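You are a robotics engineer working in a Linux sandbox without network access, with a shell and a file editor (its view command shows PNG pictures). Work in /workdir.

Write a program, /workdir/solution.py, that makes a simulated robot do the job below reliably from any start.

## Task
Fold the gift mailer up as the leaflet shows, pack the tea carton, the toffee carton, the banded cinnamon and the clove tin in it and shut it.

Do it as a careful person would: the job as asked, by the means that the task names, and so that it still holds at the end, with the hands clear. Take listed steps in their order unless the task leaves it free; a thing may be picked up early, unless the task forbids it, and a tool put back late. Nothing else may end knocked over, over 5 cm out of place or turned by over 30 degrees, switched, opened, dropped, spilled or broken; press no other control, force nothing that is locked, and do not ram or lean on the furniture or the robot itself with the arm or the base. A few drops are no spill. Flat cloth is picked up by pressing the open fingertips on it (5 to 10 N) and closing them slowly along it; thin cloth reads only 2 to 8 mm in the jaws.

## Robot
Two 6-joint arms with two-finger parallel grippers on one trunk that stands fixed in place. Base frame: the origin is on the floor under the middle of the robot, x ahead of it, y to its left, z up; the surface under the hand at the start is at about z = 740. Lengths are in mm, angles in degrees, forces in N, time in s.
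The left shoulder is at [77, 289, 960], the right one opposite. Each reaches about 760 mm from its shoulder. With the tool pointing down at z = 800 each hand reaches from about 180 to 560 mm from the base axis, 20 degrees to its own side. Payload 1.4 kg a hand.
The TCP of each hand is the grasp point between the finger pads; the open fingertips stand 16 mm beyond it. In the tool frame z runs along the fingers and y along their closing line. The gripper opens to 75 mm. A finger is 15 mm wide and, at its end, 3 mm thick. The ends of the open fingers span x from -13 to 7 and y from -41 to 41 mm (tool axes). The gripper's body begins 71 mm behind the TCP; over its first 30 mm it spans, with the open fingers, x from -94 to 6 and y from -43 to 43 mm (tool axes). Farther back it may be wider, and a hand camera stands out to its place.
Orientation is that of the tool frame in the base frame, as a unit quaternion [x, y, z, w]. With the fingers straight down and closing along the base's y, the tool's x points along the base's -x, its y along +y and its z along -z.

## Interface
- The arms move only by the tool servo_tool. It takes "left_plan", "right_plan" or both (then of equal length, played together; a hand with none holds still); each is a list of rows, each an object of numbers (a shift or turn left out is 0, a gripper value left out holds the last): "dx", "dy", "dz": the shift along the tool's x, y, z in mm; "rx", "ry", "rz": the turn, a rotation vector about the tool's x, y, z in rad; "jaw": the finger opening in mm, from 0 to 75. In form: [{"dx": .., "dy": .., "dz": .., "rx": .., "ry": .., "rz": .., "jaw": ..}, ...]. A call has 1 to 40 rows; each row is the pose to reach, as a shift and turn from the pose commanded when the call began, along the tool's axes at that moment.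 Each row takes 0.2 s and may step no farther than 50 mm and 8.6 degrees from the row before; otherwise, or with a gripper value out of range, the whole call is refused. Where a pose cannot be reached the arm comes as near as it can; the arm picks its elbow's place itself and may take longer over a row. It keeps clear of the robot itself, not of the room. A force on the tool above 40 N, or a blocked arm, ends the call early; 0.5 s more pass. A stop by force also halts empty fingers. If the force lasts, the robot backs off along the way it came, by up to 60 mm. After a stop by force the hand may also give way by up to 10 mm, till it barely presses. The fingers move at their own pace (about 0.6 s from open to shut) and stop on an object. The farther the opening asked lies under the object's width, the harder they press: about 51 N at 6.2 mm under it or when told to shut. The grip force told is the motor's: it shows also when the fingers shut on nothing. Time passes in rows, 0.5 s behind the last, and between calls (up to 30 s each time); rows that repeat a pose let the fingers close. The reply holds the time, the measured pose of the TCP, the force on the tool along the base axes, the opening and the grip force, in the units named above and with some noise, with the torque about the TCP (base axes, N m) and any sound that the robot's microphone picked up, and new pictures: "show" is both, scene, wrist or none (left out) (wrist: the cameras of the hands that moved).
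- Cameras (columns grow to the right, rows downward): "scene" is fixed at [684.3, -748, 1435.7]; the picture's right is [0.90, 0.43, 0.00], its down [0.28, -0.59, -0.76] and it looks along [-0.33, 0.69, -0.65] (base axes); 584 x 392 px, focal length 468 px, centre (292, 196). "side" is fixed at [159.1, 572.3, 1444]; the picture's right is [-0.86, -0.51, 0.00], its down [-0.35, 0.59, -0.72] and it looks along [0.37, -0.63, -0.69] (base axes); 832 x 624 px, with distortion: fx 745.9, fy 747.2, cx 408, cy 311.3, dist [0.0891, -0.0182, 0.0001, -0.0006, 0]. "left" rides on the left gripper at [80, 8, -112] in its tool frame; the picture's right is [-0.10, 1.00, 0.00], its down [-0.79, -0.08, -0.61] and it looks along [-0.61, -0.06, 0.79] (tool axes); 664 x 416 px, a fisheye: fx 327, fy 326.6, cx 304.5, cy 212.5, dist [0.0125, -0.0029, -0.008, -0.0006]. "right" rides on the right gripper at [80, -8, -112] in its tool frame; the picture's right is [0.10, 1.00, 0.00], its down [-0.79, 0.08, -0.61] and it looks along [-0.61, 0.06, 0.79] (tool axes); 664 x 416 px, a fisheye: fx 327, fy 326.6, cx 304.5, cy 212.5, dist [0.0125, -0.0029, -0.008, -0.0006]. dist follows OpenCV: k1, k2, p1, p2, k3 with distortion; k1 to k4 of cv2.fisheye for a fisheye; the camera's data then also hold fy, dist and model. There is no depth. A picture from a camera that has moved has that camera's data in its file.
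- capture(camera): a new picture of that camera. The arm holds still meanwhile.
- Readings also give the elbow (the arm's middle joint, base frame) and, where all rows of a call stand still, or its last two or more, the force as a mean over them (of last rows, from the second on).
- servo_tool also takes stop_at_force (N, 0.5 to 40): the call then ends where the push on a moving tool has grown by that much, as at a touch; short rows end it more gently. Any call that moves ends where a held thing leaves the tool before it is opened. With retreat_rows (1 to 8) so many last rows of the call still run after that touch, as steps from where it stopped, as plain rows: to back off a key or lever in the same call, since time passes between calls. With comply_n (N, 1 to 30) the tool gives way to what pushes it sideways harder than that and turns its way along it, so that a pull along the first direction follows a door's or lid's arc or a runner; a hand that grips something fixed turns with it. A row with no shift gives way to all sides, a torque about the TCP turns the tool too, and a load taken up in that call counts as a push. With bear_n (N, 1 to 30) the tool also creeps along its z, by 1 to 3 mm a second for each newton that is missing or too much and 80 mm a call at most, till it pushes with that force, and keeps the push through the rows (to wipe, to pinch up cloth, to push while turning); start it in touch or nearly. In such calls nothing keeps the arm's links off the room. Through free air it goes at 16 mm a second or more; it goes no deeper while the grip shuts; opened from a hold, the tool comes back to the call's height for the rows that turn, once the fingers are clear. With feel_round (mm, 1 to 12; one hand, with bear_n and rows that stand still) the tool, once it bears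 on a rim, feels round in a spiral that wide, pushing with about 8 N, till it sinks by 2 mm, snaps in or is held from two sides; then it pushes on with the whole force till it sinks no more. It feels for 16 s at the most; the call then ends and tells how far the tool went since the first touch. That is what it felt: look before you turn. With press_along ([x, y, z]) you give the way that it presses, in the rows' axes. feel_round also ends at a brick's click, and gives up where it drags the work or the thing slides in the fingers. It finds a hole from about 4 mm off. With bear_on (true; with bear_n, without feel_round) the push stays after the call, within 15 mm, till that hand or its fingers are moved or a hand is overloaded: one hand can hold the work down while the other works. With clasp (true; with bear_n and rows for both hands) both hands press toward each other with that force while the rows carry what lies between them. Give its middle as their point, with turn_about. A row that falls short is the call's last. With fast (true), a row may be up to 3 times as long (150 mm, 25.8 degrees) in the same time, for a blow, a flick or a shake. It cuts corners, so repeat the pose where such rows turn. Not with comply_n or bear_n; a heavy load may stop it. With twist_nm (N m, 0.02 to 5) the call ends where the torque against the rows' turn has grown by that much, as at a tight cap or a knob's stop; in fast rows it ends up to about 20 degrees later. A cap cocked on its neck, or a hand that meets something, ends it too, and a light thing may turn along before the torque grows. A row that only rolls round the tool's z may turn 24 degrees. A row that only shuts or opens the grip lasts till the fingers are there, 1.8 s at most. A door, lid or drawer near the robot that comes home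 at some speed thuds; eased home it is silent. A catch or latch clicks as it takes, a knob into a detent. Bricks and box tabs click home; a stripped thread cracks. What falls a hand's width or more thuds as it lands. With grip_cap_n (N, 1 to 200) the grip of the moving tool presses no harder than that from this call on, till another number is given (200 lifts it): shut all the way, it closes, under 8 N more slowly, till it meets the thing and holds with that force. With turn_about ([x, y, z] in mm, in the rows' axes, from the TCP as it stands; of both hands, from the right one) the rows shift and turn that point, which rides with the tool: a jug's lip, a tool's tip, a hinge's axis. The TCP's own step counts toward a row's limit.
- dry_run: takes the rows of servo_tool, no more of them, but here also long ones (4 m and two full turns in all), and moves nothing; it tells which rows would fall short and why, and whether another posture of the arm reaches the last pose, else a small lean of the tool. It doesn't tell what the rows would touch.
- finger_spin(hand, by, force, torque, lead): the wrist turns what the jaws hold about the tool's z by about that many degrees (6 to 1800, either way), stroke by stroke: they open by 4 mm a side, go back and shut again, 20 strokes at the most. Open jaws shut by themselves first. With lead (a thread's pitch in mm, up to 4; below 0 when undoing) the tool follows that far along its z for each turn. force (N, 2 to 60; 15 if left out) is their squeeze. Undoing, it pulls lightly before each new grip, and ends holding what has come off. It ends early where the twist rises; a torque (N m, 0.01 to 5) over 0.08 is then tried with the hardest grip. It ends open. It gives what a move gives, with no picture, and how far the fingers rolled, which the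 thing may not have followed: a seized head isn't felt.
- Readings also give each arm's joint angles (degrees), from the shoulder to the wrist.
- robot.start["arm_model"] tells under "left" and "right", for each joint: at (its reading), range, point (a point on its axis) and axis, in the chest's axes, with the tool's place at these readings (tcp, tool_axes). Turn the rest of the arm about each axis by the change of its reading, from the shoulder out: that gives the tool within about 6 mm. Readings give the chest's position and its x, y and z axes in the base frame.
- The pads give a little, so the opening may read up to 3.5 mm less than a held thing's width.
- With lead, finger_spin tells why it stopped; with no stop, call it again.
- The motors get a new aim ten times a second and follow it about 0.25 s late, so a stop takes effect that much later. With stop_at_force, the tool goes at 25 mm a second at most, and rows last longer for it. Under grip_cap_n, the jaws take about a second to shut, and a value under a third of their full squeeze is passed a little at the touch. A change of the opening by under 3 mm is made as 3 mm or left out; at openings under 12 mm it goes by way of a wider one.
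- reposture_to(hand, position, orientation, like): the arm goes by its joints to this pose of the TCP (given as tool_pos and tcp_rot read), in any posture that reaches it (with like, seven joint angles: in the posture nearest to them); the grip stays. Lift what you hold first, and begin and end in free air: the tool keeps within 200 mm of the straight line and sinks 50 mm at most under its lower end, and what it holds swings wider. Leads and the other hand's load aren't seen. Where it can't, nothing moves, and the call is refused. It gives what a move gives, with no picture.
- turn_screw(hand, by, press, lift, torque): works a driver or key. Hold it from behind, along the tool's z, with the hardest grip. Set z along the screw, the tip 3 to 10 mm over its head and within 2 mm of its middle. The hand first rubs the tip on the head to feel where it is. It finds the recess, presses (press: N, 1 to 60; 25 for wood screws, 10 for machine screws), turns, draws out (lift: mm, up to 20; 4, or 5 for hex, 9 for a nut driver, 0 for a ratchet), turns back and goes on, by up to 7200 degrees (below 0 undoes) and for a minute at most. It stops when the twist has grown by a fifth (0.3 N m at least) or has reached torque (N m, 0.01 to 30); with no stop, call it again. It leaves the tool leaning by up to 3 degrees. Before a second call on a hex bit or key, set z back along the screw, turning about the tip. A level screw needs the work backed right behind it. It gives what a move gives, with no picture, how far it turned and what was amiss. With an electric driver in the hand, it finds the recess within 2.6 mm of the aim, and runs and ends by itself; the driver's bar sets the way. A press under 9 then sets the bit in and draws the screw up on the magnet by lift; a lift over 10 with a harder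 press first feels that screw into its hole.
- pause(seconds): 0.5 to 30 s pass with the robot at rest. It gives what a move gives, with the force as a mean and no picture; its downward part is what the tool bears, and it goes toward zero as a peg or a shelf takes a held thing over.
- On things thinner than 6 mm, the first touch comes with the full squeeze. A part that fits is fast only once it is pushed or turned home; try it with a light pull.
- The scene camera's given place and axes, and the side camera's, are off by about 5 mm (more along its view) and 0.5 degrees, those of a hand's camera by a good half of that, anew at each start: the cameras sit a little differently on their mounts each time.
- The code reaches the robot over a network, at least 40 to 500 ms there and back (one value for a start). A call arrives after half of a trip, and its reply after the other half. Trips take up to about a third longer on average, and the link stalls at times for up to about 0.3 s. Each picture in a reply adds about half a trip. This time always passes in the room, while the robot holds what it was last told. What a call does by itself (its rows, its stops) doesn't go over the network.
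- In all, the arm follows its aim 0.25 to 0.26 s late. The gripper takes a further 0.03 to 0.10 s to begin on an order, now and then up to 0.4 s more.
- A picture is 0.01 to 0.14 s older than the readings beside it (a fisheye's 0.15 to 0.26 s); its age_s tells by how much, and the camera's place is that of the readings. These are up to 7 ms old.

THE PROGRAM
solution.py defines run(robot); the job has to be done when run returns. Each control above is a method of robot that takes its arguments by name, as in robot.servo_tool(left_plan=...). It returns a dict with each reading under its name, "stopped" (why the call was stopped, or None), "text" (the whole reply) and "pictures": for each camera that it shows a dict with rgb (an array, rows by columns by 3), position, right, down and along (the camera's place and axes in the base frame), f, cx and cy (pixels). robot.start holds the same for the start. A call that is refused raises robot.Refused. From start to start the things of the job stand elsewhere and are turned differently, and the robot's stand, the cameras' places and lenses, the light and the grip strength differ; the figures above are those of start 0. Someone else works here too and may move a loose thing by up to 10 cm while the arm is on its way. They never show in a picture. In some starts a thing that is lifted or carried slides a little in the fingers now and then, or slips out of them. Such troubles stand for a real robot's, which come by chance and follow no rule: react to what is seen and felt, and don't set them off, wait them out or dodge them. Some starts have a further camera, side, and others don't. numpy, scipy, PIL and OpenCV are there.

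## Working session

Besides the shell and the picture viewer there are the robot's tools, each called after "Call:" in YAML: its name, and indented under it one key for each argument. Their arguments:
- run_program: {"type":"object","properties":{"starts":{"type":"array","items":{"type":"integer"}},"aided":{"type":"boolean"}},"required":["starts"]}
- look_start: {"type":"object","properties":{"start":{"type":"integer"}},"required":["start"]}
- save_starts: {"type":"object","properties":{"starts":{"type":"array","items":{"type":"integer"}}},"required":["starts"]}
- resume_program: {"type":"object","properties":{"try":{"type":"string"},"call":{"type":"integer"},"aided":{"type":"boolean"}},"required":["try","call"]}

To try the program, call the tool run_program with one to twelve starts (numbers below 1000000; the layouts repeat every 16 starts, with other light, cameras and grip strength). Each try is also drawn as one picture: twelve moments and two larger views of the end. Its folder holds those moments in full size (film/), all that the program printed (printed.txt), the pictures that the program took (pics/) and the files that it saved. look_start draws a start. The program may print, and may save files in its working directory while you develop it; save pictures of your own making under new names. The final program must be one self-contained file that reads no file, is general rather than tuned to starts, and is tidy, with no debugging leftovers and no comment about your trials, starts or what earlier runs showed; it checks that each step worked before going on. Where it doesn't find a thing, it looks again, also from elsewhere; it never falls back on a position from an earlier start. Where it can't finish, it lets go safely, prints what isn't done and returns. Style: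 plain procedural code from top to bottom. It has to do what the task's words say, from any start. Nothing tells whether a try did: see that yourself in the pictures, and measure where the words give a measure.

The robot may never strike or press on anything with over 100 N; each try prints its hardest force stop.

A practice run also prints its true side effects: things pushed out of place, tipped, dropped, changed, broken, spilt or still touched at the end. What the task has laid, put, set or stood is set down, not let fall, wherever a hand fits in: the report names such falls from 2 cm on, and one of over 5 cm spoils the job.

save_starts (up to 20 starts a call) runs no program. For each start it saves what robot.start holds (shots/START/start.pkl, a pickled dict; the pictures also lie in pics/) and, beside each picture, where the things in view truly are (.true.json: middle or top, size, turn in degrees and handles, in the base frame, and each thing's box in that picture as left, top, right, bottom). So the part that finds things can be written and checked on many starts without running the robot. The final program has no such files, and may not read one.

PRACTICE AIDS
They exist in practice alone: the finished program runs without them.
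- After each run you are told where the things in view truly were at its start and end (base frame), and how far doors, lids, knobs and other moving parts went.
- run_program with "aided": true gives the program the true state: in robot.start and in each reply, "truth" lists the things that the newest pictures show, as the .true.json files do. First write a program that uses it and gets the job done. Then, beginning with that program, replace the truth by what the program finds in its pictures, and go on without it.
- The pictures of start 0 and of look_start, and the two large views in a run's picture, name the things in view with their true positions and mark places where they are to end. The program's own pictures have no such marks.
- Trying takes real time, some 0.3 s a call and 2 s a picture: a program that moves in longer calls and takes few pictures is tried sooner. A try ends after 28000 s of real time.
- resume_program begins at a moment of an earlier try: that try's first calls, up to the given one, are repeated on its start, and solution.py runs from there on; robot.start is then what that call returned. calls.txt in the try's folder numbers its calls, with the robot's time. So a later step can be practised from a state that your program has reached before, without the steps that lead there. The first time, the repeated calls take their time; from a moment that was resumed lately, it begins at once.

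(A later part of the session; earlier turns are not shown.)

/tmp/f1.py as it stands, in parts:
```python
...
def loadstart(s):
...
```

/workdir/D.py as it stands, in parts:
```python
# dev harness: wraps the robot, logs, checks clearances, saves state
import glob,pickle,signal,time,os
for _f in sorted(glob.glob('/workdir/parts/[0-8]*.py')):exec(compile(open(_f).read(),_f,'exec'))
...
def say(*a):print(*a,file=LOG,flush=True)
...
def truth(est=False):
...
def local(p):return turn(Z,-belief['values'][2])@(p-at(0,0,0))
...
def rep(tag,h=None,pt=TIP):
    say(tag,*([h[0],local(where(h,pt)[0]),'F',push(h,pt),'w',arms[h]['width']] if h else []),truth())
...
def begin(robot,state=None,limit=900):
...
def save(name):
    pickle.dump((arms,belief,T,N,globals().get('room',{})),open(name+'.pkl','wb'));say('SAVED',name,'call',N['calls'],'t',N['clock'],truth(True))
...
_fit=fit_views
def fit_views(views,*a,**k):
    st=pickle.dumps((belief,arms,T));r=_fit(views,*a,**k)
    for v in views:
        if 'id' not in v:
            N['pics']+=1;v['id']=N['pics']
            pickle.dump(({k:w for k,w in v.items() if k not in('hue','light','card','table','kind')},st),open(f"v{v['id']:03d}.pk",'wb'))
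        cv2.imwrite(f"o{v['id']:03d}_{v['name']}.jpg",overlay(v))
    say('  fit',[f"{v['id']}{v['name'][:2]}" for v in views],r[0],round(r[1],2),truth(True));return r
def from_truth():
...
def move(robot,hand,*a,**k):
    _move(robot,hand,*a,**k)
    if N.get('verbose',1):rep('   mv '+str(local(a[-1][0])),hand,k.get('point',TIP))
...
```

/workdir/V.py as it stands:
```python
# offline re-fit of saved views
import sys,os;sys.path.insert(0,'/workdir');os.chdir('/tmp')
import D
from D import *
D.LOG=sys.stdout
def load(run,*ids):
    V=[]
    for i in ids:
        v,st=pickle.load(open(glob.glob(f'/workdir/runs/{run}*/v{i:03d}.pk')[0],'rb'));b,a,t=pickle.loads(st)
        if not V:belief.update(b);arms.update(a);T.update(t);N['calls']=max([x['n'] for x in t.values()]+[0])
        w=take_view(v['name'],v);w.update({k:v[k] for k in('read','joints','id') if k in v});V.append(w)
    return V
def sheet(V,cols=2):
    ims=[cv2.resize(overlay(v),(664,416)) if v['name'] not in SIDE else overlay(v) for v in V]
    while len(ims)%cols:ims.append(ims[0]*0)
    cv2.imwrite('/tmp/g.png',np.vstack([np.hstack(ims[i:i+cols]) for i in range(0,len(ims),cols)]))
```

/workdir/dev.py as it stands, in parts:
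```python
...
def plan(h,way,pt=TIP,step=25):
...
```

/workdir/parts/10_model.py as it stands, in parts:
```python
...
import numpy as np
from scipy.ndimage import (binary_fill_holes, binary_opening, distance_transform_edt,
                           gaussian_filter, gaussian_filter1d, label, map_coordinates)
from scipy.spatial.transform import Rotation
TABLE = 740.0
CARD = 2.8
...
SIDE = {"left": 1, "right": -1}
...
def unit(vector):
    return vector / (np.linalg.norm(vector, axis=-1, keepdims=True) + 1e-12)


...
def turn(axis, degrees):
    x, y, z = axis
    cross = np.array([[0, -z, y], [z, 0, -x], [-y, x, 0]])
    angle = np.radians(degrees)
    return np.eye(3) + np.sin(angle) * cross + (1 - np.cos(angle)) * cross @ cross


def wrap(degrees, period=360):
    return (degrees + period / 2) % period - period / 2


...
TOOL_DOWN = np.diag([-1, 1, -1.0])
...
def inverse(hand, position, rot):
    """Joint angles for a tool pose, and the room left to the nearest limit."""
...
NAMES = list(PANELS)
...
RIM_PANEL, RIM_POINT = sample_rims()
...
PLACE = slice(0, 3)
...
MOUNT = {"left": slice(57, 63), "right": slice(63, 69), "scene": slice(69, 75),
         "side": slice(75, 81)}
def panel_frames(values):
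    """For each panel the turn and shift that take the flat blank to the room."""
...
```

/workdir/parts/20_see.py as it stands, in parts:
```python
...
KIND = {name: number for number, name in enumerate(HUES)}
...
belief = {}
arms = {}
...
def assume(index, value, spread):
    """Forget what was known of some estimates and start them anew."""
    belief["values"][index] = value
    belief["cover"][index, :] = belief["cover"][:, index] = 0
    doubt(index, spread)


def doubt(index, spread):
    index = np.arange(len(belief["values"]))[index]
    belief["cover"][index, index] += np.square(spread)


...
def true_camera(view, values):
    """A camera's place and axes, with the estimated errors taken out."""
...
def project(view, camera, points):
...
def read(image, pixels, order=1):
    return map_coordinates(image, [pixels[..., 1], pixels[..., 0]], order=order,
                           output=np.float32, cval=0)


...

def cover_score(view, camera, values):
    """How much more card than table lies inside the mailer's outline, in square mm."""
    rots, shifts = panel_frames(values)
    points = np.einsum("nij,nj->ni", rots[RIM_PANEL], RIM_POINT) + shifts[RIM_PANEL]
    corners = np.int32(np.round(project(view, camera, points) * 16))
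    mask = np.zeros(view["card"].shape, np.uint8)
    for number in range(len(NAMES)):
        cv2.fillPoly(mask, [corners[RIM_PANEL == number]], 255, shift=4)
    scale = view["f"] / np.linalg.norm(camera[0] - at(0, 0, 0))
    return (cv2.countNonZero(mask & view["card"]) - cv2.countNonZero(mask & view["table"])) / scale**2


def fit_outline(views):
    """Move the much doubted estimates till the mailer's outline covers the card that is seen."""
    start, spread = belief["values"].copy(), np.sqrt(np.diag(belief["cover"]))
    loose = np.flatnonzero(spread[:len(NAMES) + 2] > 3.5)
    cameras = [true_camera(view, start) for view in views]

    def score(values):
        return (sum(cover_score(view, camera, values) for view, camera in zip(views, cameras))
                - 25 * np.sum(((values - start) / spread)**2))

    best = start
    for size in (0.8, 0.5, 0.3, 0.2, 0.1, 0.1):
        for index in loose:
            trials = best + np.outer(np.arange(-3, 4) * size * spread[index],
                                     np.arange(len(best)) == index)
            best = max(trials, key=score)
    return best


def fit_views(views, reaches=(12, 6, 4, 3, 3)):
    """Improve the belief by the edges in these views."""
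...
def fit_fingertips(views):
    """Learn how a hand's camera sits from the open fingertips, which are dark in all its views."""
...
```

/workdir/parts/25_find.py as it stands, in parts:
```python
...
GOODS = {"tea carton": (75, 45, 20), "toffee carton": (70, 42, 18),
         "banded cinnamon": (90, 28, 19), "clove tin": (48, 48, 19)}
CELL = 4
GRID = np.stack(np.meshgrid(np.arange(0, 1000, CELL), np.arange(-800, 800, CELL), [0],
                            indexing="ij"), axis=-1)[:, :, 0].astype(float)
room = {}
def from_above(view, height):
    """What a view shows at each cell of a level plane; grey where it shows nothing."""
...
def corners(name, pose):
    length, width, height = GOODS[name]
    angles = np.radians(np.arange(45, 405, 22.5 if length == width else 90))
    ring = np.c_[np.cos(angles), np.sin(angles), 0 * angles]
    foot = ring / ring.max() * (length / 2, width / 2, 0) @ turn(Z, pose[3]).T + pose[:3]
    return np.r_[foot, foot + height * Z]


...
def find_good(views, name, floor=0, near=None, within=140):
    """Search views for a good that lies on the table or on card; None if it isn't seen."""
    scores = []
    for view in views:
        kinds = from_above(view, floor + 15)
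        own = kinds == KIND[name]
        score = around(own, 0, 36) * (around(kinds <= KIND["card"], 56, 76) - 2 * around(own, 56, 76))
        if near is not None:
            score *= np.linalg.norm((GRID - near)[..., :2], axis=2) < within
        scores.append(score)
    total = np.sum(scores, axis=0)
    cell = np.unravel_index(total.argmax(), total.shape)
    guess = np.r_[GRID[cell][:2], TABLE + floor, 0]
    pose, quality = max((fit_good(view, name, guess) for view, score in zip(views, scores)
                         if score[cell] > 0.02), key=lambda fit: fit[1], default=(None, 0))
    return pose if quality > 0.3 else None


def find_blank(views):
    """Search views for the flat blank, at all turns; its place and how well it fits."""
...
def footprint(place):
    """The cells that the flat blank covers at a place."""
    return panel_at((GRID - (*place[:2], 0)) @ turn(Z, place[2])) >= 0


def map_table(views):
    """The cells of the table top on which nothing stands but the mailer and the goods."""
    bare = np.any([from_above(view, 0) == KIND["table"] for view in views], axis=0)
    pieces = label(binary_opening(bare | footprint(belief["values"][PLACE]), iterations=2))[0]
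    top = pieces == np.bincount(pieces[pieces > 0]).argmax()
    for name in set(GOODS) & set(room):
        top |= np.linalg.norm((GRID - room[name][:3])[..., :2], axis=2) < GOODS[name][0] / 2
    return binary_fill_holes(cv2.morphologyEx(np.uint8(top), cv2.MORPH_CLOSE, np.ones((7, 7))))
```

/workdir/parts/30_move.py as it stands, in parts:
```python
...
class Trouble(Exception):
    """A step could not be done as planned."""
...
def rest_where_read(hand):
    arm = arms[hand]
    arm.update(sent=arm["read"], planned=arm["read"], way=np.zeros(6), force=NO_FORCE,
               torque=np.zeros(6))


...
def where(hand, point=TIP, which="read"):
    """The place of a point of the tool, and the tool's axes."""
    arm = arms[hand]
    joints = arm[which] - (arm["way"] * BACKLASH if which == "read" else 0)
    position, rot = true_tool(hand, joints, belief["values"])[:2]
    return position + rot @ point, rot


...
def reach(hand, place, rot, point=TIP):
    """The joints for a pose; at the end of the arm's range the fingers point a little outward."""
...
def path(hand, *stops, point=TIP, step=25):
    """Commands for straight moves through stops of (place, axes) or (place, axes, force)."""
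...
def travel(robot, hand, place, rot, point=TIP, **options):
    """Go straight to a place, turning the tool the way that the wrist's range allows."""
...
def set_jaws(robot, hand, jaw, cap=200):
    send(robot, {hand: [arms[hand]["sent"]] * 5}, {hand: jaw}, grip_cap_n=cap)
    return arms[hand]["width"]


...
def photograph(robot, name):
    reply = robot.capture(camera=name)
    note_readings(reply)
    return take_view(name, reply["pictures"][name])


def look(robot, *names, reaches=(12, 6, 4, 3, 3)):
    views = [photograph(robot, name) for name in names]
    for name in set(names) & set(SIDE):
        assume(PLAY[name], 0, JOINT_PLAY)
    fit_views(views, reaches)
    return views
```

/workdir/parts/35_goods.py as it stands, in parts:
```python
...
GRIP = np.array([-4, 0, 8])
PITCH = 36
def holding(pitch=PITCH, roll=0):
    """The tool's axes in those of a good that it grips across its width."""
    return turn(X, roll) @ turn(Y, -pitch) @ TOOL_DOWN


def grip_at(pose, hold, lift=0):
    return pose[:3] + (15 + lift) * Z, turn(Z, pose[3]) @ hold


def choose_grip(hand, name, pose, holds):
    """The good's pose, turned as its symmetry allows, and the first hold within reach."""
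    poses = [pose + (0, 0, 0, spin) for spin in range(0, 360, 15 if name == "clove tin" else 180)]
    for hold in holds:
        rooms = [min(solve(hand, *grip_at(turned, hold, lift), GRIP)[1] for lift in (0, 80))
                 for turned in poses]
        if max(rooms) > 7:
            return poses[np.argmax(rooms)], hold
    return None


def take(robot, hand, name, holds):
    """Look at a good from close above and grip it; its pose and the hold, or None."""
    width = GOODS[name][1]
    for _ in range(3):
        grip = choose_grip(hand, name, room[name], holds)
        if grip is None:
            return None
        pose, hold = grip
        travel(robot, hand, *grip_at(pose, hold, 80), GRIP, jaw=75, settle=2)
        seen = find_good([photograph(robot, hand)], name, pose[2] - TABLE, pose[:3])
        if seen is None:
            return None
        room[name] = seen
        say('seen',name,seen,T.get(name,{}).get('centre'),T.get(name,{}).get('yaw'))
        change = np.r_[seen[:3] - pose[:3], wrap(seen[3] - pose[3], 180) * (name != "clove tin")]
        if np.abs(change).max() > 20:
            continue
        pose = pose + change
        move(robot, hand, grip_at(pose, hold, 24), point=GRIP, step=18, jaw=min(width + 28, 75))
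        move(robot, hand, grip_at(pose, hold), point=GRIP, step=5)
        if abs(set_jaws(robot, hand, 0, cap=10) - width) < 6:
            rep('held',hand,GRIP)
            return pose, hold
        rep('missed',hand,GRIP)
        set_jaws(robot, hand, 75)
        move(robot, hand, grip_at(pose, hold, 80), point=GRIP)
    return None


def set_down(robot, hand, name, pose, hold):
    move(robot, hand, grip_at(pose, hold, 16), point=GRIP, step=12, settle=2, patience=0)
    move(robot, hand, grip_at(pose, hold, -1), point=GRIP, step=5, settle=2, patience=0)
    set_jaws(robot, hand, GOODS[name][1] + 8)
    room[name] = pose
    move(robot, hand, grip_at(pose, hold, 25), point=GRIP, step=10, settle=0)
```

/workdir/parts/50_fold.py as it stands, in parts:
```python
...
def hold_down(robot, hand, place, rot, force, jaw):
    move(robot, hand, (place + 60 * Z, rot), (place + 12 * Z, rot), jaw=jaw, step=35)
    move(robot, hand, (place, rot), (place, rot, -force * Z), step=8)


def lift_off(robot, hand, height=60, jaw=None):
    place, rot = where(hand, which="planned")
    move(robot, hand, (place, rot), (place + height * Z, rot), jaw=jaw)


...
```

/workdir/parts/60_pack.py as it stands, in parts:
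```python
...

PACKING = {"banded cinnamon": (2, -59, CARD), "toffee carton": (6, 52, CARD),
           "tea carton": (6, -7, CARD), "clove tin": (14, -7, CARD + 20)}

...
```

```bash
cd /workdir && python - <<'E'
p='/workdir/parts/25_find.py';s=open(p).read()
a=s.index('def map_table');s=s[:a]+'''def map_table(views):
    """Chart the table top, and how far each cell is from what stands behind it or the trunk."""
    bare = np.any([from_above(view, 0) == KIND["table"] for view in views], axis=0)
    pieces = label(binary_opening(bare | footprint(belief["values"][PLACE]), iterations=2))[0]
    top = np.uint8(pieces == np.bincount(pieces[pieces > 0]).argmax())
    top = cv2.morphologyEx(top, cv2.MORPH_CLOSE, np.ones((27, 27))) > 0
    ahead = GRID[..., 0]
    room["table"] = CELL * (distance_transform_edt(top) - distance_transform_edt(~top))
    room["clear"] = CELL * distance_transform_edt((top | (ahead < 500)) & (ahead > TRUNK))


def charted(chart, points):
    cells = np.clip((points[..., :2] - GRID[0, 0, :2]) / CELL, 0, np.array(chart.shape) - 1)
    return chart[np.int32(cells[..., 0]), np.int32(cells[..., 1])]
'''
s=s.replace('''CELL = 4
''','''TRUNK = 130
CELL = 4
''').replace('''    total = np.sum(scores, axis=0)
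''','''    total = np.sum(scores, axis=0) * (room["table"] > -10)
''')
open(p,'w').write(s)
p='/workdir/parts/10_model.py';s=open(p).read()
s=s.replace('''from scipy.ndimage import (binary_fill_holes, binary_opening, distance_transform_edt,
                           gaussian_filter, gaussian_filter1d, label, map_coordinates)''','''from scipy.ndimage import (binary_opening, distance_transform_edt, gaussian_filter,
                           gaussian_filter1d, label, map_coordinates)''');open(p,'w').write(s)
p='/workdir/parts/20_see.py';s=open(p).read()
a=s.index('def cover_score');b=s.index('def fit_outline')
s=s[:a]+'''def covered(view, camera, values):
    """How much card and how much table lies inside the mailer's outline, in square mm."""
    rots, shifts = panel_frames(values)
    points = np.einsum("nij,nj->ni", rots[RIM_PANEL], RIM_POINT) + shifts[RIM_PANEL]
    rims = np.int32(np.round(project(view, camera, points) * 16))
    mask = np.zeros(view["card"].shape, np.uint8)
    for number in range(len(NAMES)):
        cv2.fillPoly(mask, [rims[RIM_PANEL == number]], 255, shift=4)
    scale = view["f"] / np.linalg.norm(camera[0] - at(0, 0, 0))
    return np.array([cv2.countNonZero(mask & view[kind]) for kind in ("card", "table")]) / scale**2


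def misfit(views):
    """The share of the mailer's outline through which the table shows."""
    values = belief["values"]
    card, table = sum(covered(view, true_camera(view, values), values) for view in views)
    return (table + 100) / (card + table + 100)


'''+s[b:]
s=s.replace('''        return (sum(cover_score(view, camera, values) for view, camera in zip(views, cameras))
                - 25 * np.sum(((values - start) / spread)**2))''','''        card, table = sum(covered(view, camera, values) for view, camera in zip(views, cameras))
        return card - table - 25 * np.sum(((values - start) / spread)**2)''')
open(p,'w').write(s)
p='/workdir/parts/35_goods.py';s=open(p).read()
a=s.index('def choose_grip');b=s.index('def take(')
s=s[:a]+'''def leeway(hand, place, rot, point=TIP):
    """How much room a pose leaves to the joints' limits, the trunk and the leaflet."""
    bulges = np.array([(90, 0, -122), (-85, 25, -85), (-85, -25, -85)])
    clear = charted(room["clear"], place + (bulges - point) @ rot.T).min()
    return min(inverse(hand, place - rot @ point, rot)[1], clear - 38)


def choose_grip(hand, name, pose, holds):
    """The good's pose, turned as its symmetry allows, and the first hold within reach."""
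    poses = [pose + (0, 0, 0, spin) for spin in range(0, 360, 15 if name == "clove tin" else 180)]
    for hold in holds:
        rooms = [min(leeway(hand, *grip_at(turned, hold, lift), GRIP) for lift in (0, 80))
                 for turned in poses]
        if max(rooms) > 10:
            return poses[np.argmax(rooms)], hold
    return None


'''+s[b:]
open(p,'w').write(s)
p='/workdir/parts/60_pack.py';s=open(p).read()
s=s.replace('(2, -59, CARD)','(4, -57, CARD)').replace('(6, 52, CARD)','(6, 49, CARD)').replace('(6, -7, CARD)','(6, -8, CARD)').replace('(14, -7,','(16, -6,')
open(p,'w').write(s)
p='/workdir/D.py';s=open(p).read()
s=s.replace("r[0],round(r[1],2),truth(True))","r[0],round(r[1],2),f'mis {misfit(views):.3f}',truth(True))")
open(p,'w').write(s)
E
cat > parts/40_arrange.py <<'E'


# ------------------------------------------------------------ making room

CENTRE = np.array([45, 0, 0])
ANY_HOLD = [holding(pitch, roll) for roll in (0, 9, -9) for pitch in (PITCH, 20, 0, -20)]


def shoulder(hand):
    return np.array([60, 300 * SIDE[hand], TABLE])


def nearest_hand(place):
    return "left" if place[1] > -30 else "right"


def overview(robot, swing, pitch):
    """Pictures of the table from both hands, held high and swung outward by so many degrees."""
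    for hand, side in SIDE.items():
        heading = turn(Z, swing * side)
        travel(robot, hand, shoulder(hand) + heading @ (250, 0, 250), heading @ holding(pitch),
               jaw=75, settle=3)
    return [photograph(robot, hand) for hand in SIDE]


def fixed_cameras(robot):
    return [name for name in robot.start["pictures"] if name not in SIDE]


def survey(robot):
    """Find the blank, learn the errors of cameras and arms from it, and chart the table."""
    close = overview(robot, -25, 25) + overview(robot, 10, 5)
    fixed = [photograph(robot, name) for name in fixed_cameras(robot)]
    for hand in SIDE:
        say('tips',fit_fingertips([view for view in close if view["name"] == hand]),belief['values'][MOUNT[hand]])
    place, match = find_blank(fixed + close)
    say('blank',place,match)
    if match < 0.5:
        return None
    assume(PLACE, place, np.array([15, 15, 4]))
    fit_views(fixed)
    fit_views(close, (40, 30, 20, 12, 6, 4, 3, 3))
    map_table(fixed + close)
    return fixed + close


def search(robot, names, views=()):
    """Find goods on the table, looking from more and more places."""
    for swing, pitch in ((0, 15), (35, 15), (-35, 15), (10, 40), None):
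        found = {name: find_good(views, name) for name in names if views}
        room.update({name: pose for name, pose in found.items() if pose is not None})
        names = [name for name in names if found.get(name) is None]
        if not names:
            return
        views = overview(robot, swing, pitch) + [photograph(robot, "scene")]
    raise Trouble("not found: " + ", ".join(names))


def work_place():
    """Where the blank can lie straight before the robot, clear of the leaflet and the edge."""
    ahead = np.arange(300, 440, 5.0)
    clear = charted(room["clear"], np.outer(ahead + CENTRE[0], X))
    behind = np.min([charted(room["table"], np.outer(ahead - 130, X) + y * Y) for y in (-200, 200)], 0)
    cost = np.abs(ahead - 385) - 9 * np.minimum(clear - 262, 0) - 3 * np.minimum(behind - 8, 0)
    return np.array([ahead[cost.argmin()], 0, 0])


def way_to(goal):
    """The places through which the blank goes; a wide turn is made only at the goal."""
    start = belief["values"][PLACE]
    yaw = wrap(start[2])
    centre, end = at(*CENTRE)[:2], goal[:2] + CENTRE[:2]
    keys = np.array([(*centre, yaw), (*end, yaw * (abs(yaw) > 20)), (*end, 0)])
    places = [keys[:1]]
    for first, last in zip(keys, keys[1:]):
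        places.append(np.linspace(first, last, 1 + int(np.linalg.norm((last - first) / (10, 10, 4)) + 0.9))[1:])
    return [place - turn(Z, place[2]) @ CENTRE for place in np.vstack(places)]


def swept(goal):
    """How far each cell is from all that the blank, and later the hands, will pass over."""
    passed = np.any([footprint(place) for place in way_to(goal)[::2]], axis=0)
    return CELL * distance_transform_edt(~passed & (np.abs(GRID[..., 1]) > 300))


def draw_near(robot, hand, name):
    """Slide a good that lies too far off for a grip toward the shoulder, by a finger on its top."""
    out = unit((room[name][:3] - shoulder(hand)) * (1, 1, 0))
    top = GOODS[name][2] * Z
    rots = [aim(out * slope - Z, np.cross(Z, out) * SIDE[hand]) for slope in (0.4, 0.6, 0.8, 1, 1.3)]
    rot = next((rot for rot in rots if leeway(hand, room[name][:3] + 20 * out + top, rot) > 10), rots[-1])
    travel(robot, hand, room[name][:3] - 15 * out + 90 * Z, rot, jaw=75, settle=2)
    seen = find_good([photograph(robot, hand)], name, near=room[name][:3])
    if seen is None:
        return
    place = seen[:3] + top - 4 * out
    others = np.array([room[other][:3] for other in GOODS if other != name])
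    length = np.clip(np.linalg.norm(place - shoulder(hand)) - 500, 40, 170)
    ends = [place - length * turn(Z, angle) @ out for angle in (0, 20, -20, 40, -40)]
    end = max(ends, key=lambda end: min(90, np.linalg.norm(
        np.linspace(place, end, 8)[2:, None] - others, axis=2).min()))
    hold_down(robot, hand, place, rot, 5, 0)
    pull = 2.5 * unit(end - place) - 5 * Z
    move(robot, hand, (place, rot, pull), (end, rot, pull), step=8, settle=2)
    room[name] = np.r_[where(hand)[0][:2], TABLE, seen[3]]
    lift_off(robot, hand, 70)


def set_aside(robot, hand, name, distance):
    """Carry a good, low over the table, to a free spot beside the work."""
    free = ((distance > 85) & (room["table"] > 60) & (GRID[..., 0] > 330)
            & (np.linalg.norm((GRID - shoulder(hand))[..., :2], axis=2) < 470))
    for other in set(GOODS) - {name}:
        free &= np.linalg.norm((GRID - room[other][:3])[..., :2], axis=2) > 115
    if not free.any():
        raise Trouble(f"there is no free spot for the {name}")
    spot = min(GRID[free], key=lambda spot: np.linalg.norm(spot - room[name][:3]))
    grip = take(robot, hand, name, ANY_HOLD)
    if grip is None:
        return False
    goal, hold = np.r_[spot[:2], TABLE, 0], grip[1]
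    move(robot, hand, grip_at(*grip, 35), point=GRIP, step=12, settle=0, patience=0)
    travel(robot, hand, *grip_at(goal, hold, 35), GRIP, settle=0, patience=0)
    set_down(robot, hand, name, goal, hold)
    move(robot, hand, grip_at(goal, hold, 90), point=GRIP, settle=0)
    return True


def make_ready(robot, name, distance):
    """See to it that a good lies out of the way, where it can be gripped for packing."""
    for _ in range(6):
        pose = room[name]
        hand = nearest_hand(pose)
        if (charted(distance, corners(name, pose)).min() > 35
                and choose_grip(hand, name, pose, [holding()])):
            return
        try:
            if choose_grip(hand, name, pose, ANY_HOLD) is None:
                draw_near(robot, hand, name)
            elif not set_aside(robot, hand, name, distance):
                search(robot, [name])
        except Trouble as trouble:
            recover(robot, trouble)
            search(robot, [name])
    raise Trouble(f"the {name} could not be set ready")


def recover(robot, trouble):
    """After a move that went wrong, let go and take both hands up."""
    print("trouble:", trouble)
    say('RECOVER',trouble)
    for hand in SIDE:
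        rest_where_read(hand)
        set_jaws(robot, hand, min(arms[hand]["width"] + 20, 75))
        place, rot = where(hand)
        if place[2] < TABLE + 150:
            move(robot, hand, (place - 60 * rot[:, 2] + 40 * Z, rot), step=12)


def drag_blank(robot, goal):
    """Press two fingertips on the blank and take it as far along its way as one hand can."""
    places = way_to(goal)

    def stroke(hand, spot, spin):
        stops = []
        for place in places:
            heading = turn(Z, place[2])
            stop = np.r_[place[:2], TABLE] + heading @ spot, heading @ turn(Z, spin) @ TOOL_DOWN
            if leeway(hand, *stop) < 14 or charted(room["table"], stop[0]) < 45:
                break
            stops.append(stop)
        return hand, stops, len(stops) - np.linalg.norm(spot - CENTRE) / 60

    hand, stops, _ = max((stroke(hand, np.array([x, y, CARD]), spin) for hand in SIDE
                          for x in (-50, 0, 50, 120, 185) for y in (-45, 0, 45)
                          for spin in range(0, 360, 30)), key=lambda plan: (len(plan[1]) > 1, plan[2]))
    if len(stops) < 2:
        raise Trouble("the blank lies out of reach")
    place, rot = stops[0]
    travel(robot, hand, place + 75 * Z, rot, jaw=75, settle=2)
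    before = at(0, 0, 0)
    doubt(PLACE, (3, 3, 1))
    if misfit(look(robot, hand)) > 0.1 or np.linalg.norm(at(0, 0, 0) - before) > 20:
        return hand
    hold_down(robot, hand, place, rot, 13, 75)
    tips = np.array([[place + 39 * rot[:, 1], place - 39 * rot[:, 1]] for place, rot in stops])
    pulls = 13 * (0.5 * unit(np.diff(tips, axis=0)).mean(axis=1) - Z)
    move(robot, hand, (place, rot, pulls[0]),
         *[(*stop, pull) for stop, pull in zip(stops[1:], pulls)], step=11, settle=3)
    rep(('dragged',len(stops),len(places),local(stops[-1][0])),hand)
    end, end_rot = where(hand)
    lift_off(robot, hand, 100)
    assume(PLACE, places[len(stops) - 1] + (end - stops[-1][0]) * (1, 1, 0), np.array([15, 15, 8]))
    return hand


def lay_blank(robot, goal):
    for _ in range(8):
        error = belief["values"][PLACE] - goal
        if np.hypot(*error[:2]) < 14 and abs(wrap(error[2])) < 3:
            return
        hand = drag_blank(robot, goal)
        views = overview(robot, -25, 25) + [photograph(robot, "scene")]
        assume(PLACE, find_blank(views)[0], np.array([8, 8, 3]))
        fit_views(views)
    raise Trouble("the blank could not be laid straight")
E
cat > solution.py <<'E'
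import sys; sys.path.insert(0,'/workdir')
from D import *
import D
def gt():say('   goods',{n[:3]:(np.round(room[n][:2]-T[n]['centre'][:2]).tolist(),round(wrap(T[n]['yaw']-room[n][3],180)),T[n]['centre'][:2],T[n]['tilt']) for n in GOODS if n in T and n in room})
def run(robot):
    robot=begin(robot,limit=900);N['verbose']=0
    try:
        views=survey(robot);search(robot,list(GOODS),views);gt()
        goal=work_place();say('goal',goal);distance=swept(goal)
        for n in sorted(GOODS,key=lambda n:room[n][0]):make_ready(robot,n,distance)
        photograph(robot,'scene');gt();save('ready')
        lay_blank(robot,goal);save('laid')
    except Trouble as e:say('TROUBLE',e)
E
sed -i 's/^import glob,pickle,signal,time,os/import glob,pickle,signal,time,os/' D.py; python - <<'E'
p='/workdir/parts/40_arrange.py';s=open(p).read()
s=s.replace('''    for swing, pitch in ((0, 15), (35, 15), (-35, 15), (10, 40), None):
        found = {name: find_good(views, name) for name in names if views}
''','''    for pose in ((0, 15), (35, 15), (-35, 15), (10, 40), None):
        found = {name: find_good(views, name) for name in names if views}
''').replace('''        views = overview(robot, swing, pitch) + [photograph(robot, "scene")]
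    raise Trouble("not found''','''        if pose:
            views = overview(robot, *pose) + [photograph(robot, "scene")]
    raise Trouble("not found''').replace("room.update({name: pose for name, pose in found.items() if pose is not None})","room.update({name: seen for name, seen in found.items() if seen is not None})")
open(p,'w').write(s)
E
cat > /tmp/t9.py <<'E'
import sys;sys.path.insert(0,'/tmp')
from f1 import *
for s in range(16):
    V,TT=loadstart(s);room.clear()
    p,q=find_blank(list(V.values()));assume(PLACE,p,np.array([15,15,4.]));r=D._fit([V['scene'],V['side']]);r=D._fit([V['left'],V['right']],(40,30,20,12,6,4,3,3))
    map_table(list(V.values()));t0=time.time()
    for n in GOODS:room[n]=np.r_[TT[n]['centre'][:2],TABLE,TT[n]['yaw']]
    goal=work_place();d=swept(goal);o=f'{s} goal {goal[0]} n={len(way_to(goal))}'
    for n in GOODS:
        h=nearest_hand(room[n]);g=choose_grip(h,n,room[n],ANY_HOLD)
        o+=f" | {n[:3]} {h[0]} d{charted(d,corners(n,room[n])).min():.0f} "+('FAR' if g is None else str([i for i,x in enumerate(ANY_HOLD) if x is g[1]][0]))
    for h in SIDE:o+=f" free{((d>85)&(room['table']>60)&(GRID[...,0]>330)&(np.linalg.norm((GRID-shoulder(h))[...,:2],axis=2)<470)).sum()*16/1000:.0f}"
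    print(o,f'{time.time()-t0:.1f}')
E
python /tmp/t9.py
```

```text
0 goal 385.0 n=10 | tea l d0 0 | tof l d0 0 | ban r d70 0 | clo r d20 0 free26 free33 0.0
1 goal 410.0 n=27 | tea l d0 0 | tof l d0 FAR | ban r d115 4 | clo r d40 0 free10 free19 0.1
2 goal 385.0 n=14 | tea l d0 0 | tof l d0 0 | ban r d48 0 | clo r d0 0 free33 free30 0.0
3 goal 385.0 n=40 | tea l d4 0 | tof l d0 2 | ban r d70 0 | clo r d36 0 free27 free14 0.1
4 goal 385.0 n=9 | tea l d28 0 | tof l d0 0 | ban r d0 0 | clo r d0 0 free32 free32 0.0
5 goal 385.0 n=13 | tea l d24 0 | tof l d0 0 | ban r d0 0 | clo r d0 0 free32 free31 0.0
6 goal 385.0 n=71 | tea l d0 FAR | tof l d0 0 | ban r d30 0 | clo r d76 0 free19 free15 0.1
7 goal 385.0 n=12 | tea l d0 0 | tof l d92 0 | ban r d12 0 | clo r d0 0 free36 free26 0.0
8 goal 350.0 n=7 | tea l d0 3 | tof l d96 0 | ban r d0 1 | clo r d68 0 free32 free28 0.0
9 goal 330.0 n=13 | tea l d4 0 | tof l d0 1 | ban r d0 0 | clo r d72 0 free26 free36 0.0
10 goal 405.0 n=52 | tea l d0 0 | tof l d0 0 | ban r d0 0 | clo r d141 0 free19 free37 0.1
11 goal 385.0 n=15 | tea l d0 0 | tof l d0 0 | ban r d16 1 | clo r d0 0 free36 free26 0.0
12 goal 410.0 n=10 | tea l d0 1 | tof l d8 0 | ban r d0 FAR | clo r d0 0 free22 free25 0.0
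13 goal 345.0 n=14 | tea l d0 0 | tof l d0 0 | ban r d100 0 | clo r d0 0 free19 free37 0.0
14 goal 410.0 n=14 | tea l d0 FAR | tof l d0 0 | ban r d96 0 | clo r d8 0 free25 free30 0.0
15 goal 385.0 n=32 | tea l d0 0 | tof l d0 0 | ban r d48 0 | clo r d76 0 free19 free37 0.1
```

```bash
cd /workdir && cat > /tmp/t10.py <<'E'
import sys;sys.path.insert(0,'/tmp')
from f1 import *
for s in (9,8,13):
    V,TT=loadstart(s);room.clear()
    p,q=find_blank(list(V.values()));assume(PLACE,p,np.array([15,15,4.]));r=D._fit([V['scene'],V['side']]);r=D._fit([V['left'],V['right']],(40,30,20,12,6,4,3,3))
    map_table(list(V.values()));a=np.arange(300,440,10.)
    print(charted(room['clear'],np.outer(a+45,X)),[charted(room['table'],np.outer(a-130,X)+y*Y) for y in(-200,200)])
E
python /tmp/t10.py
```

```text
[216. 224. 236. 240. 228. 220. 208. 200. 188. 180. 168. 160. 148. 140.] [array([ 34.2,  40. ,  45.3,  54.4,  61.1,  71.6,  78.8,  89.9,  97.4, 108.8, 116.5, 128.1, 135.8, 147.5]), array([ 16.,  28.,  36.,  48.,  56.,  68.,  76.,  88.,  96., 108., 116., 128., 136., 148.])]
[216. 224. 236. 244. 256. 260. 248. 240. 228. 220. 208. 200. 188. 180.] [array([ 24.,  36.,  44.,  56.,  64.,  76.,  84.,  96., 104., 116., 124., 136., 144., 156.]), array([  8.,  20.,  28.,  40.,  48.,  60.,  68.,  80.,  88., 100., 108., 120., 128., 140.])]
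[216.  224.  236.  244.  256.  253.6 241.6 233.7 221.8 213.8 202.  194.  182.2 174.3] [array([ 17.9,  28.8,  33. ,  37.7,  41.2,  48.2,  53.8,  63.2,  70. ,  79.4,  84.9,  93.7, 100. , 109.8]), array([ 44.,  56.,  64.,  76.,  84.,  96., 104., 116., 124., 136., 144., 156., 164., 176.])]
```

```bash
cd /workdir && python - <<'E'
p='/workdir/parts/40_arrange.py';s=open(p).read()
a=s.index('    ahead = np.arange(300');b=s.index('def way_to')
s=s[:a]+'''    places = np.outer(np.arange(290, 440, 5.0), X)
    ahead = charted(room["clear"], places[:, None] + [(286, y, 0) for y in (-90, 0, 90)])
    behind = charted(room["table"], places[:, None] + [(-130, y, 0) for y in (-200, 200)])
    cost = (np.abs(places[:, 0] - 385) - 9 * np.minimum(ahead.min(axis=1) - 20, 0)
            - 3 * np.minimum(behind.max(axis=1) - 8, 0) + 999 * (places[:, 0] > 330) * (ahead.min(axis=1) == 0))
    return places[cost.argmin()]


'''+s[b:]
s=s.replace(' + 999 * (places[:, 0] > 330) * (ahead.min(axis=1) == 0))',' + 999 * (ahead.min(axis=1) == 0))').replace('(distance > 85) & (room["table"] > 60)','(distance > 80) & (room["table"] > 55)')
open(p,'w').write(s)
E
python /tmp/t9.py | cut -c1-20 | tr '\n' ';'
```

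```text
0 goal 385.0 n=10 | ;1 goal 405.0 n=27 | ;2 goal 385.0 n=14 | ;3 goal 385.0 n=40 | ;4 goal 385.0 n=9 | t;5 goal 385.0 n=13 | ;6 goal 385.0 n=71 | ;7 goal 385.0 n=12 | ;8 goal 345.0 n=7 | t;9 goal 305.0 n=12 | ;10 goal 395.0 n=52 |;11 goal 385.0 n=15 |;12 goal 405.0 n=11 |;13 goal 340.0 n=14 |;14 goal 410.0 n=14 |;15 goal 385.0 n=32 |;
```

Call:
run_program:
  starts: [1,6,9]
  aided: true

```text
start 1: the program ran to its end; ended at 46 s after 30 calls; force stops 0; side effects: none; picture: runs/071_start1/film.png
truly, at the start (base frame, mm): gift mailer middle [431.0, -209.0, 741.0], turned -68.0 degrees; tea carton middle [558.0, 156.0, 750.0], turned 133.0 degrees; gift mailer inside top [435.0, -208.0, 743.0], turned -68.0 degrees; toffee carton middle [676.0, 64.0, 749.0], turned -121.0 degrees; banded cinnamon middle [613.0, -562.0, 749.0], turned -70.0 degrees; clove tin middle [661.0, -360.0, 749.0], turned 131.0 degrees; gift mailer right front ear middle [398.0, -358.0, 741.0], turned to -0.0 degrees (shut 90.0, open 0.0); gift mailer right outer wall middle [482.0, -334.0, 741.0], turned to -0.0 degrees (shut 90.0, open 0.0); gift mailer front wall middle [350.0, -243.0, 741.0], turned to 0.0 degrees (shut 90.0, open 0.0); gift mailer right wall top middle [496.0, -366.0, 741.0], turned to 0.0 degrees (shut 90.0, open 0.0); gift mailer right inner wall middle [509.0, -398.0, 741.0], turned to 0.0 degrees (shut 90.0, open 0.0); gift mailer right back ear middle [559.0, -292.0, 741.0], turned to 0.0 degrees (shut 90.0, open 0.0); gift mailer back wall middle [512.0, -176.0, 741.0], turned to -0.0 degrees (shut 90.0, open 0.0); gift mailer left front ear middle [303.0, -127.0, 741.0], turned to -0.0 degrees (shut 90.0, open 0.0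); gift mailer left outer wall middle [380.0, -85.0, 741.0], turned to -0.0 degrees (shut 90.0, open 0.0); gift mailer right lid wing middle [636.0, -249.0, 741.0], turned to 0.0 degrees (shut 90.0, open 0.0)
truly, at the end (base frame, mm): gift mailer middle [431.0, -209.0, 741.0], turned -68.0 degrees; tea carton middle [558.0, 156.0, 750.0], turned 133.0 degrees; gift mailer inside top [435.0, -208.0, 743.0], turned -68.0 degrees; toffee carton middle [676.0, 64.0, 749.0], turned -121.0 degrees; banded cinnamon middle [613.0, -562.0, 749.0], turned -70.0 degrees; clove tin middle [661.0, -360.0, 749.0], turned 131.0 degrees; gift mailer right front ear middle [398.0, -358.0, 741.0], turned to -0.0 degrees (shut 90.0, open 0.0); gift mailer front wall middle [350.0, -243.0, 741.0], turned to 0.0 degrees (shut 90.0, open 0.0); gift mailer right outer wall middle [482.0, -334.0, 741.0], turned to -0.0 degrees (shut 90.0, open 0.0); gift mailer right wall top middle [496.0, -366.0, 741.0], turned to 0.0 degrees (shut 90.0, open 0.0); gift mailer left front ear middle [303.0, -127.0, 741.0], turned to -0.0 degrees (shut 90.0, open 0.0); gift mailer right inner wall middle [509.0, -398.0, 741.0], turned to 0.0 degrees (shut 90.0, open 0.0); gift mailer right back ear middle [559.0, -292.0, 741.0], turned to 0.0 degrees (shut 90.0, open 0.0); gift mailer left outer wall middle [380.0, -85.0, 741.0], turned to -0.0 degrees (shut 90.0, open 0.0); gift mailer back wall middle [512.0, -176.0, 741.0], turned to -0.0 degrees (shut 90.0, open 0.0); gift mailer left wall top middle [366.0, -52.0, 741.0], turned to 0.0 degrees (shut 90.0, open 0.0)
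truly, parts that move: gift mailer right front ear turns from 90 (shut) to 0 (open) degrees: -0 at the start, -0 to -0 on the way, -0 at the end; gift mailer right outer wall turns from 90 (shut) to 0 (open) degrees: -0 at the start, -0 to -0 on the way, -0 at the end; gift mailer front wall turns from 90 (shut) to 0 (open) degrees: 0 at the start, 0 to 0 on the way, 0 at the end; gift mailer right wall top turns from 90 (shut) to 0 (open) degrees: 0 at the start, 0 to 0 on the way, 0 at the end; gift mailer right inner wall turns from 90 (shut) to 0 (open) degrees: 0 at the start, 0 to 0 on the way, 0 at the end; gift mailer right back ear turns from 90 (shut) to 0 (open) degrees: 0 at the start, 0 to 0 on the way, 0 at the end; gift mailer back wall turns from 90 (shut) to 0 (open) degrees: -0 at the start, -0 to -0 on the way, -0 at the end; gift mailer left front ear turns from 90 (shut) to 0 (open) degrees: -0 at the start, -0 to -0 on the way, -0 at the end

start 6: the program ran to its end; ended at 151 s after 82 calls; force stops 0; side effects: none; picture: runs/071_start6/film.png
truly, at the start (base frame, mm): gift mailer middle [573.0, -241.0, 741.0], turned 106.0 degrees; tea carton middle [610.0, 124.0, 750.0], turned 88.0 degrees; gift mailer inside top [569.0, -242.0, 743.0], turned 106.0 degrees; toffee carton middle [339.0, 155.0, 749.0], turned -32.0 degrees; banded cinnamon middle [322.0, -471.0, 749.0], turned 111.0 degrees; clove tin middle [409.0, -537.0, 749.0], turned 78.0 degrees; gift mailer right lid wing middle [374.0, -177.0, 741.0], turned to 0.0 degrees (shut 90.0, open 0.0); gift mailer right back ear middle [456.0, -144.0, 741.0], turned to 0.0 degrees (shut 90.0, open 0.0); gift mailer right inner wall middle [518.0, -44.0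, 741.0], turned to 0.0 degrees (shut 90.0, open 0.0); gift mailer right wall top middle [527.0, -78.0, 741.0], turned to 0.0 degrees (shut 90.0, open 0.0); gift mailer right outer wall middle [537.0, -111.0, 741.0], turned to -0.0 degrees (shut 90.0, open 0.0); gift mailer tuck flap middle [325.0, -310.0, 741.0], turned to -0.0 degrees (shut 90.0, open 0.0); gift mailer lid middle [405.0, -288.0, 741.0], turned to -0.0 degrees (shut 90.0, open 0.0); gift mailer left lid wing middle [435.0, -399.0, 741.0], turned to 0.0 degrees (shut 90.0, open 0.0); gift mailer back wall middle [488.0, -265.0, 741.0], turned to -0.0 degrees (shut 90.0, open 0.0); gift mailer right front ear middle [623.0, -98.0, 741.0], turned to -0.0 degrees (shut 90.0, open 0.0)
truly, at the end (base frame, mm): gift mailer middle [573.0, -241.0, 741.0], turned 106.0 degrees; tea carton middle [610.0, 124.0, 750.0], turned 88.0 degrees; gift mailer inside top [569.0, -242.0, 743.0], turned 106.0 degrees; toffee carton middle [339.0, 155.0, 749.0], turned -32.0 degrees; banded cinnamon middle [327.0, -622.0, 749.0], turned -180.0 degrees; clove tin middle [409.0, -537.0, 749.0], turned 78.0 degrees; gift mailer left lid wing middle [435.0, -399.0, 741.0], turned to 0.0 degrees (shut 90.0, open 0.0); gift mailer left back ear middle [523.0, -385.0, 741.0], turned to 0.0 degrees (shut 90.0, open 0.0); gift mailer tuck flap middle [325.0, -310.0, 741.0], turned to -0.0 degrees (shut 90.0, open 0.0); gift mailer lid middle [405.0, -288.0, 741.0], turned to -0.0 degrees (shut 90.0, open 0.0); gift mailer left inner wall middle [628.0, -438.0, 741.0], turned to 0.0 degrees (shut 90.0, open 0.0); gift mailer left wall top middle [618.0, -405.0, 741.0], turned to 0.0 degrees (shut 90.0, open 0.0); gift mailer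 left outer wall middle [609.0, -371.0, 741.0], turned to -0.0 degrees (shut 90.0, open 0.0); gift mailer back wall middle [488.0, -265.0, 741.0], turned to -0.0 degrees (shut 90.0, open 0.0)
truly, parts that move: gift mailer right lid wing turns from 90 (shut) to 0 (open) degrees: 0 at the start, 0 to 0 on the way, 0 at the end; gift mailer right back ear turns from 90 (shut) to 0 (open) degrees: 0 at the start, 0 to 0 on the way, 0 at the end; gift mailer right inner wall turns from 90 (shut) to 0 (open) degrees: 0 at the start, 0 to 0 on the way, 0 at the end; gift mailer right wall top turns from 90 (shut) to 0 (open) degrees: 0 at the start, 0 to 0 on the way, 0 at the end; gift mailer right outer wall turns from 90 (shut) to 0 (open) degrees: -0 at the start, -0 to -0 on the way, -0 at the end; gift mailer tuck flap turns from 90 (shut) to 0 (open) degrees: -0 at the start, -0 to -0 on the way, -0 at the end; gift mailer lid turns from 90 (shut) to 0 (open) degrees: -0 at the start, -0 to -0 on the way, -0 at the end; gift mailer left lid wing turns from 90 (shut) to 0 (open) degrees: 0 at the start, 0 to 0 on the way, 0 at the end

start 9: the program ran to its end; ended at 169 s after 94 calls; force stops 0; side effects: none; picture: runs/071_start9/film.png
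truly, at the start (base frame, mm): gift mailer middle [247.0, -82.0, 741.0], turned -94.0 degrees; tea carton middle [313.0, 345.0, 750.0], turned 81.0 degrees; gift mailer inside top [251.0, -82.0, 743.0], turned -94.0 degrees; toffee carton middle [308.0, 219.0, 749.0], turned 25.0 degrees; banded cinnamon middle [482.0, -303.0, 749.0], turned -121.0 degrees; clove tin middle [382.0, -392.0, 749.0], turned -144.0 degrees; gift mailer right back ear middle [324.0, -213.0, 741.0], turned to 0.0 degrees (shut 90.0, open 0.0); gift mailer right outer wall middle [237.0, -216.0, 741.0], turned to -0.0 degrees (shut 90.0, open 0.0); gift mailer left outer wall middle [257.0, 53.0, 741.0], turned to -0.0 degrees (shut 90.0, open 0.0); gift mailer left wall top middle [259.0, 88.0, 741.0], turned to 0.0 degrees (shut 90.0, open 0.0); gift mailer back wall middle [335.0, -88.0, 741.0], turned to -0.0 degrees (shut 90.0, open 0.0); gift mailer right wall top middle [234.0, -251.0, 741.0], turned to 0.0 degrees (shut 90.0, open 0.0); gift mailer left inner wall middle [262.0, 122.0, 741.0], turned to 0.0 degrees (shut 90.0, open 0.0); gift mailer left back ear middle [342.0, 36.0, 741.0], turned to 0.0 degrees (shut 90.0, open 0.0); gift mailer right lid wing middle [412.0, -210.0, 741.0], turned to 0.0 degrees (shut 90.0, open 0.0); gift mailer right inner wall middle [231.0, -285.0, 741.0], turned to 0.0 degrees (shut 90.0, open 0.0)
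truly, at the end (base frame, mm): gift mailer middle [247.0, -82.0, 741.0], turned -94.0 degrees; tea carton middle [326.0, 456.0, 750.0], turned 0.0 degrees; gift mailer inside top [251.0, -82.0, 743.0], turned -94.0 degrees; toffee carton middle [420.0, 382.0, 749.0], turned 0.0 degrees; banded cinnamon middle [482.0, -303.0, 749.0], turned -121.0 degrees; clove tin middle [382.0, -392.0, 749.0], turned -144.0 degrees; gift mailer right inner wall middle [231.0, -285.0, 741.0], turned to 0.0 degrees (shut 90.0, open 0.0); gift mailer right wall top middle [234.0, -251.0, 741.0], turned to 0.0 degrees (shut 90.0, open 0.0); gift mailer right back ear middle [324.0, -213.0, 741.0], turned to 0.0 degrees (shut 90.0, open 0.0); gift mailer right outer wall middle [237.0, -216.0, 741.0], turned to -0.0 degrees (shut 90.0, open 0.0); gift mailer right lid wing middle [412.0, -210.0, 741.0], turned to 0.0 degrees (shut 90.0, open 0.0); gift mailer right front ear middle [151.0, -200.0, 741.0], turned to -0.0 degrees (shut 90.0, open 0.0); gift mailer left inner wall middle [262.0, 122.0, 741.0], turned to 0.0 degrees (shut 90.0, open 0.0); gift mailer back wall middle [335.0, -88.0, 741.0], turned to -0.0 degrees (shut 90.0, open 0.0); gift mailer lid middle [421.0, -95.0, 741.0], turned to -0.0 degrees (shut 90.0, open 0.0); gift mailer left wall top middle [259.0, 88.0, 741.0], turned to 0.0 degrees (shut 90.0, open 0.0)
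truly, parts that move: gift mailer right back ear turns from 90 (shut) to 0 (open) degrees: 0 at the start, 0 to 0 on the way, 0 at the end; gift mailer right outer wall turns from 90 (shut) to 0 (open) degrees: -0 at the start, -0 to -0 on the way, -0 at the end; gift mailer left outer wall turns from 90 (shut) to 0 (open) degrees: -0 at the start, -0 to -0 on the way, -0 at the end; gift mailer left wall top turns from 90 (shut) to 0 (open) degrees: 0 at the start, 0 to 0 on the way, 0 at the end; gift mailer back wall turns from 90 (shut) to 0 (open) degrees: -0 at the start, -0 to -0 on the way, -0 at the end; gift mailer right wall top turns from 90 (shut) to 0 (open) degrees: 0 at the start, 0 to 0 on the way, 0 at the end; gift mailer left inner wall turns from 90 (shut) to 0 (open) degrees: 0 at the start, 0 to 0 on the way, 0 at the end; gift mailer left back ear turns from 90 (shut) to 0 (open) degrees: 0 at the start, 0 to 0 on the way, 0 at the end
```

```bash
cd /workdir; for d in $(ls -d runs/* | tail -3); do echo == $d; cut -c1-220 $d/log.txt; tail -3 $d/printed.txt; done
```

```text
== runs/071_start1
tips True [ 2.5  0.2 -0.5 -0.   0.1 -0. ]
tips True [-1.2 -0.3  1.5  0.  -0.1  0.2]
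blank (np.float64(428.0), np.float64(-196.0), 24) 0.7871256
  fit ['1sc', '2si'] 1209 0.22 mis 0.001 [431 -209 22][ 433.6 -203.3   22.5]
  fit ['3le', '4ri', '5le', '6ri'] 1828 0.22 mis 0.001 [431 -209 22][ 434.4 -208.6   22.4]
TROUBLE not found: banded cinnamon
== runs/071_start6
tips True [ 2.6 -1.1  4.1  0.   0.1  0. ]
tips True [ 0.7  2.8  0.7 -0.1  0.  -0. ]
blank (np.float64(580.0), np.float64(-248.0), -164) 0.8419084
  fit ['1sc', '2si'] 1360 0.19 mis 0.001 [573 -241 -164][ 578.9 -246.1 -164.7]
  fit ['3le', '4ri', '5le', '6ri'] 1722 0.21 mis 0.001 [573 -241 -164][ 573.9 -243.6 -164.5]
   goods {'tea': ([1.0, -4.0], 0, [610.0, 124.0], 0), 'tof': ([4.0, -2.0], -2, [339.0, 155.0], 0), 'ban': ([2.0, -3.0], 1, [322.0, -471.0], 0), 'clo': ([0.0, -3.0], 89, [409.0, -537.0], 0)}
goal [385.   0.   0.]
seen banded cinnamon [ 327.  -477.   740.   -64.8] [322.0, -471.0, 749.0] 111.0
held r [301.  159.2  14.9] F [ 0.2 -0.3  0.2] w 28.2 [573 -241 -164]
seen banded cinnamon [ 333. -628.  740.    0.] [329.0, -624.0, 749.0] -180.0
held r [334.8 308.   15.2] F [-0.2 -0.2 -0.4] w 28.2 [573 -241 -164]
seen banded cinnamon [ 331.  -625.5  740.     0. ] [327.0, -622.0, 749.0] 180.0
held r [336.9 305.   15.2] F [-0.4 -0.1 -0.9] w 28.2 [573 -241 -164]
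seen banded cinnamon [ 331.  -625.5  740.     0. ] [326.0, -622.0, 749.0] 180.0
held r [336.7 305.4  15.3] F [-0.4 -0.2 -0.8] w 28.2 [573 -241 -164]
seen banded cinnamon [ 330.5 -628.   740.     0. ] [326.0, -623.0, 749.0] 180.0
held r [339.8 307.1  15.5] F [-0.5 -0.2 -0.6] w 28.2 [573 -241 -164]
seen banded cinnamon [ 331.5 -626.   740.     0. ] [328.0, -622.0, 749.0] 180.0
held r [335.9 306.1  15.4] F [-0.3 -0.2 -0.7] w 28.2 [573 -241 -164]
TROUBLE the banded cinnamon could not be set ready
== runs/071_start9
tips True [ 3.9 -0.   1.8  0.   0.2  0.1]
tips True [ 1.9 -0.2 -0.9  0.   0.1  0.1]
blank (np.float64(252.0), np.float64(-84.0), -4) 0.7691652
  fit ['1sc', '2si'] 917 0.32 mis 0.001 [247 -82 -4][247.  -80.9  -4.5]
  fit ['3le', '4ri', '5le', '6ri'] 1366 0.23 mis 0.001 [247 -82 -4][243.3 -82.4  -4.4]
   goods {'tea': ([-4.0, -1.0], 0, [313.0, 345.0], 0), 'tof': ([-4.0, -1.0], -2, [308.0, 219.0], 0), 'ban': ([-4.0, -2.0], 5, [482.0, -303.0], 0), 'clo': ([-3.0, 0.0], 82, [382.0, -392.0], 0)}
goal [305.   0.   0.]
seen toffee carton [305.5 221.  740.   24.3] [308.0, 219.0, 749.0] 25.0
held l [ 36.7 308.9  14.3] F [ 0.1 -0.1 -0. ] w 40.7 [247 -82 -4]
seen tea carton [309. 350. 740.  81.] [313.0, 345.0, 750.0] 81.0
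held l [ 32.6 436.5  17.1] F [ 0.3  0.7 -1.6] w 44.4 [247 -82 -4]
seen tea carton [333. 458. 740.   0.] [331.0, 457.0, 750.0] 1.0
held l [ 49.  546.5  17.9] F [ 0.9  0.1 -3.3] w 44.0 [247 -82 -4]
seen tea carton [329.5 460.  740.    0. ] [327.0, 459.0, 750.0] 0.0
held l [ 45.1 550.4  17.7] F [ 1.   0.1 -3.6] w 44.4 [247 -82 -4]
seen tea carton [328.  458.5 740.    0. ] [326.0, 456.0, 750.0] 0.0
held l [ 43.3 548.6  17.7] F [ 0.7  0.1 -3.1] w 44.4 [247 -82 -4]
seen tea carton [330.5 459.  740.    0. ] [329.0, 457.0, 750.0] 0.0
held l [ 47.2 548.2  17.7] F [ 0.7 -0.1 -2.8] w 44.0 [247 -82 -4]
seen tea carton [330.5 458.5 740.    0. ] [328.0, 456.0, 750.0] 0.0
held l [ 46.8 547.5  17.8] F [ 0.7  0.  -2.9] w 44.4 [247 -82 -4]
TROUBLE the tea carton could not be set ready
```

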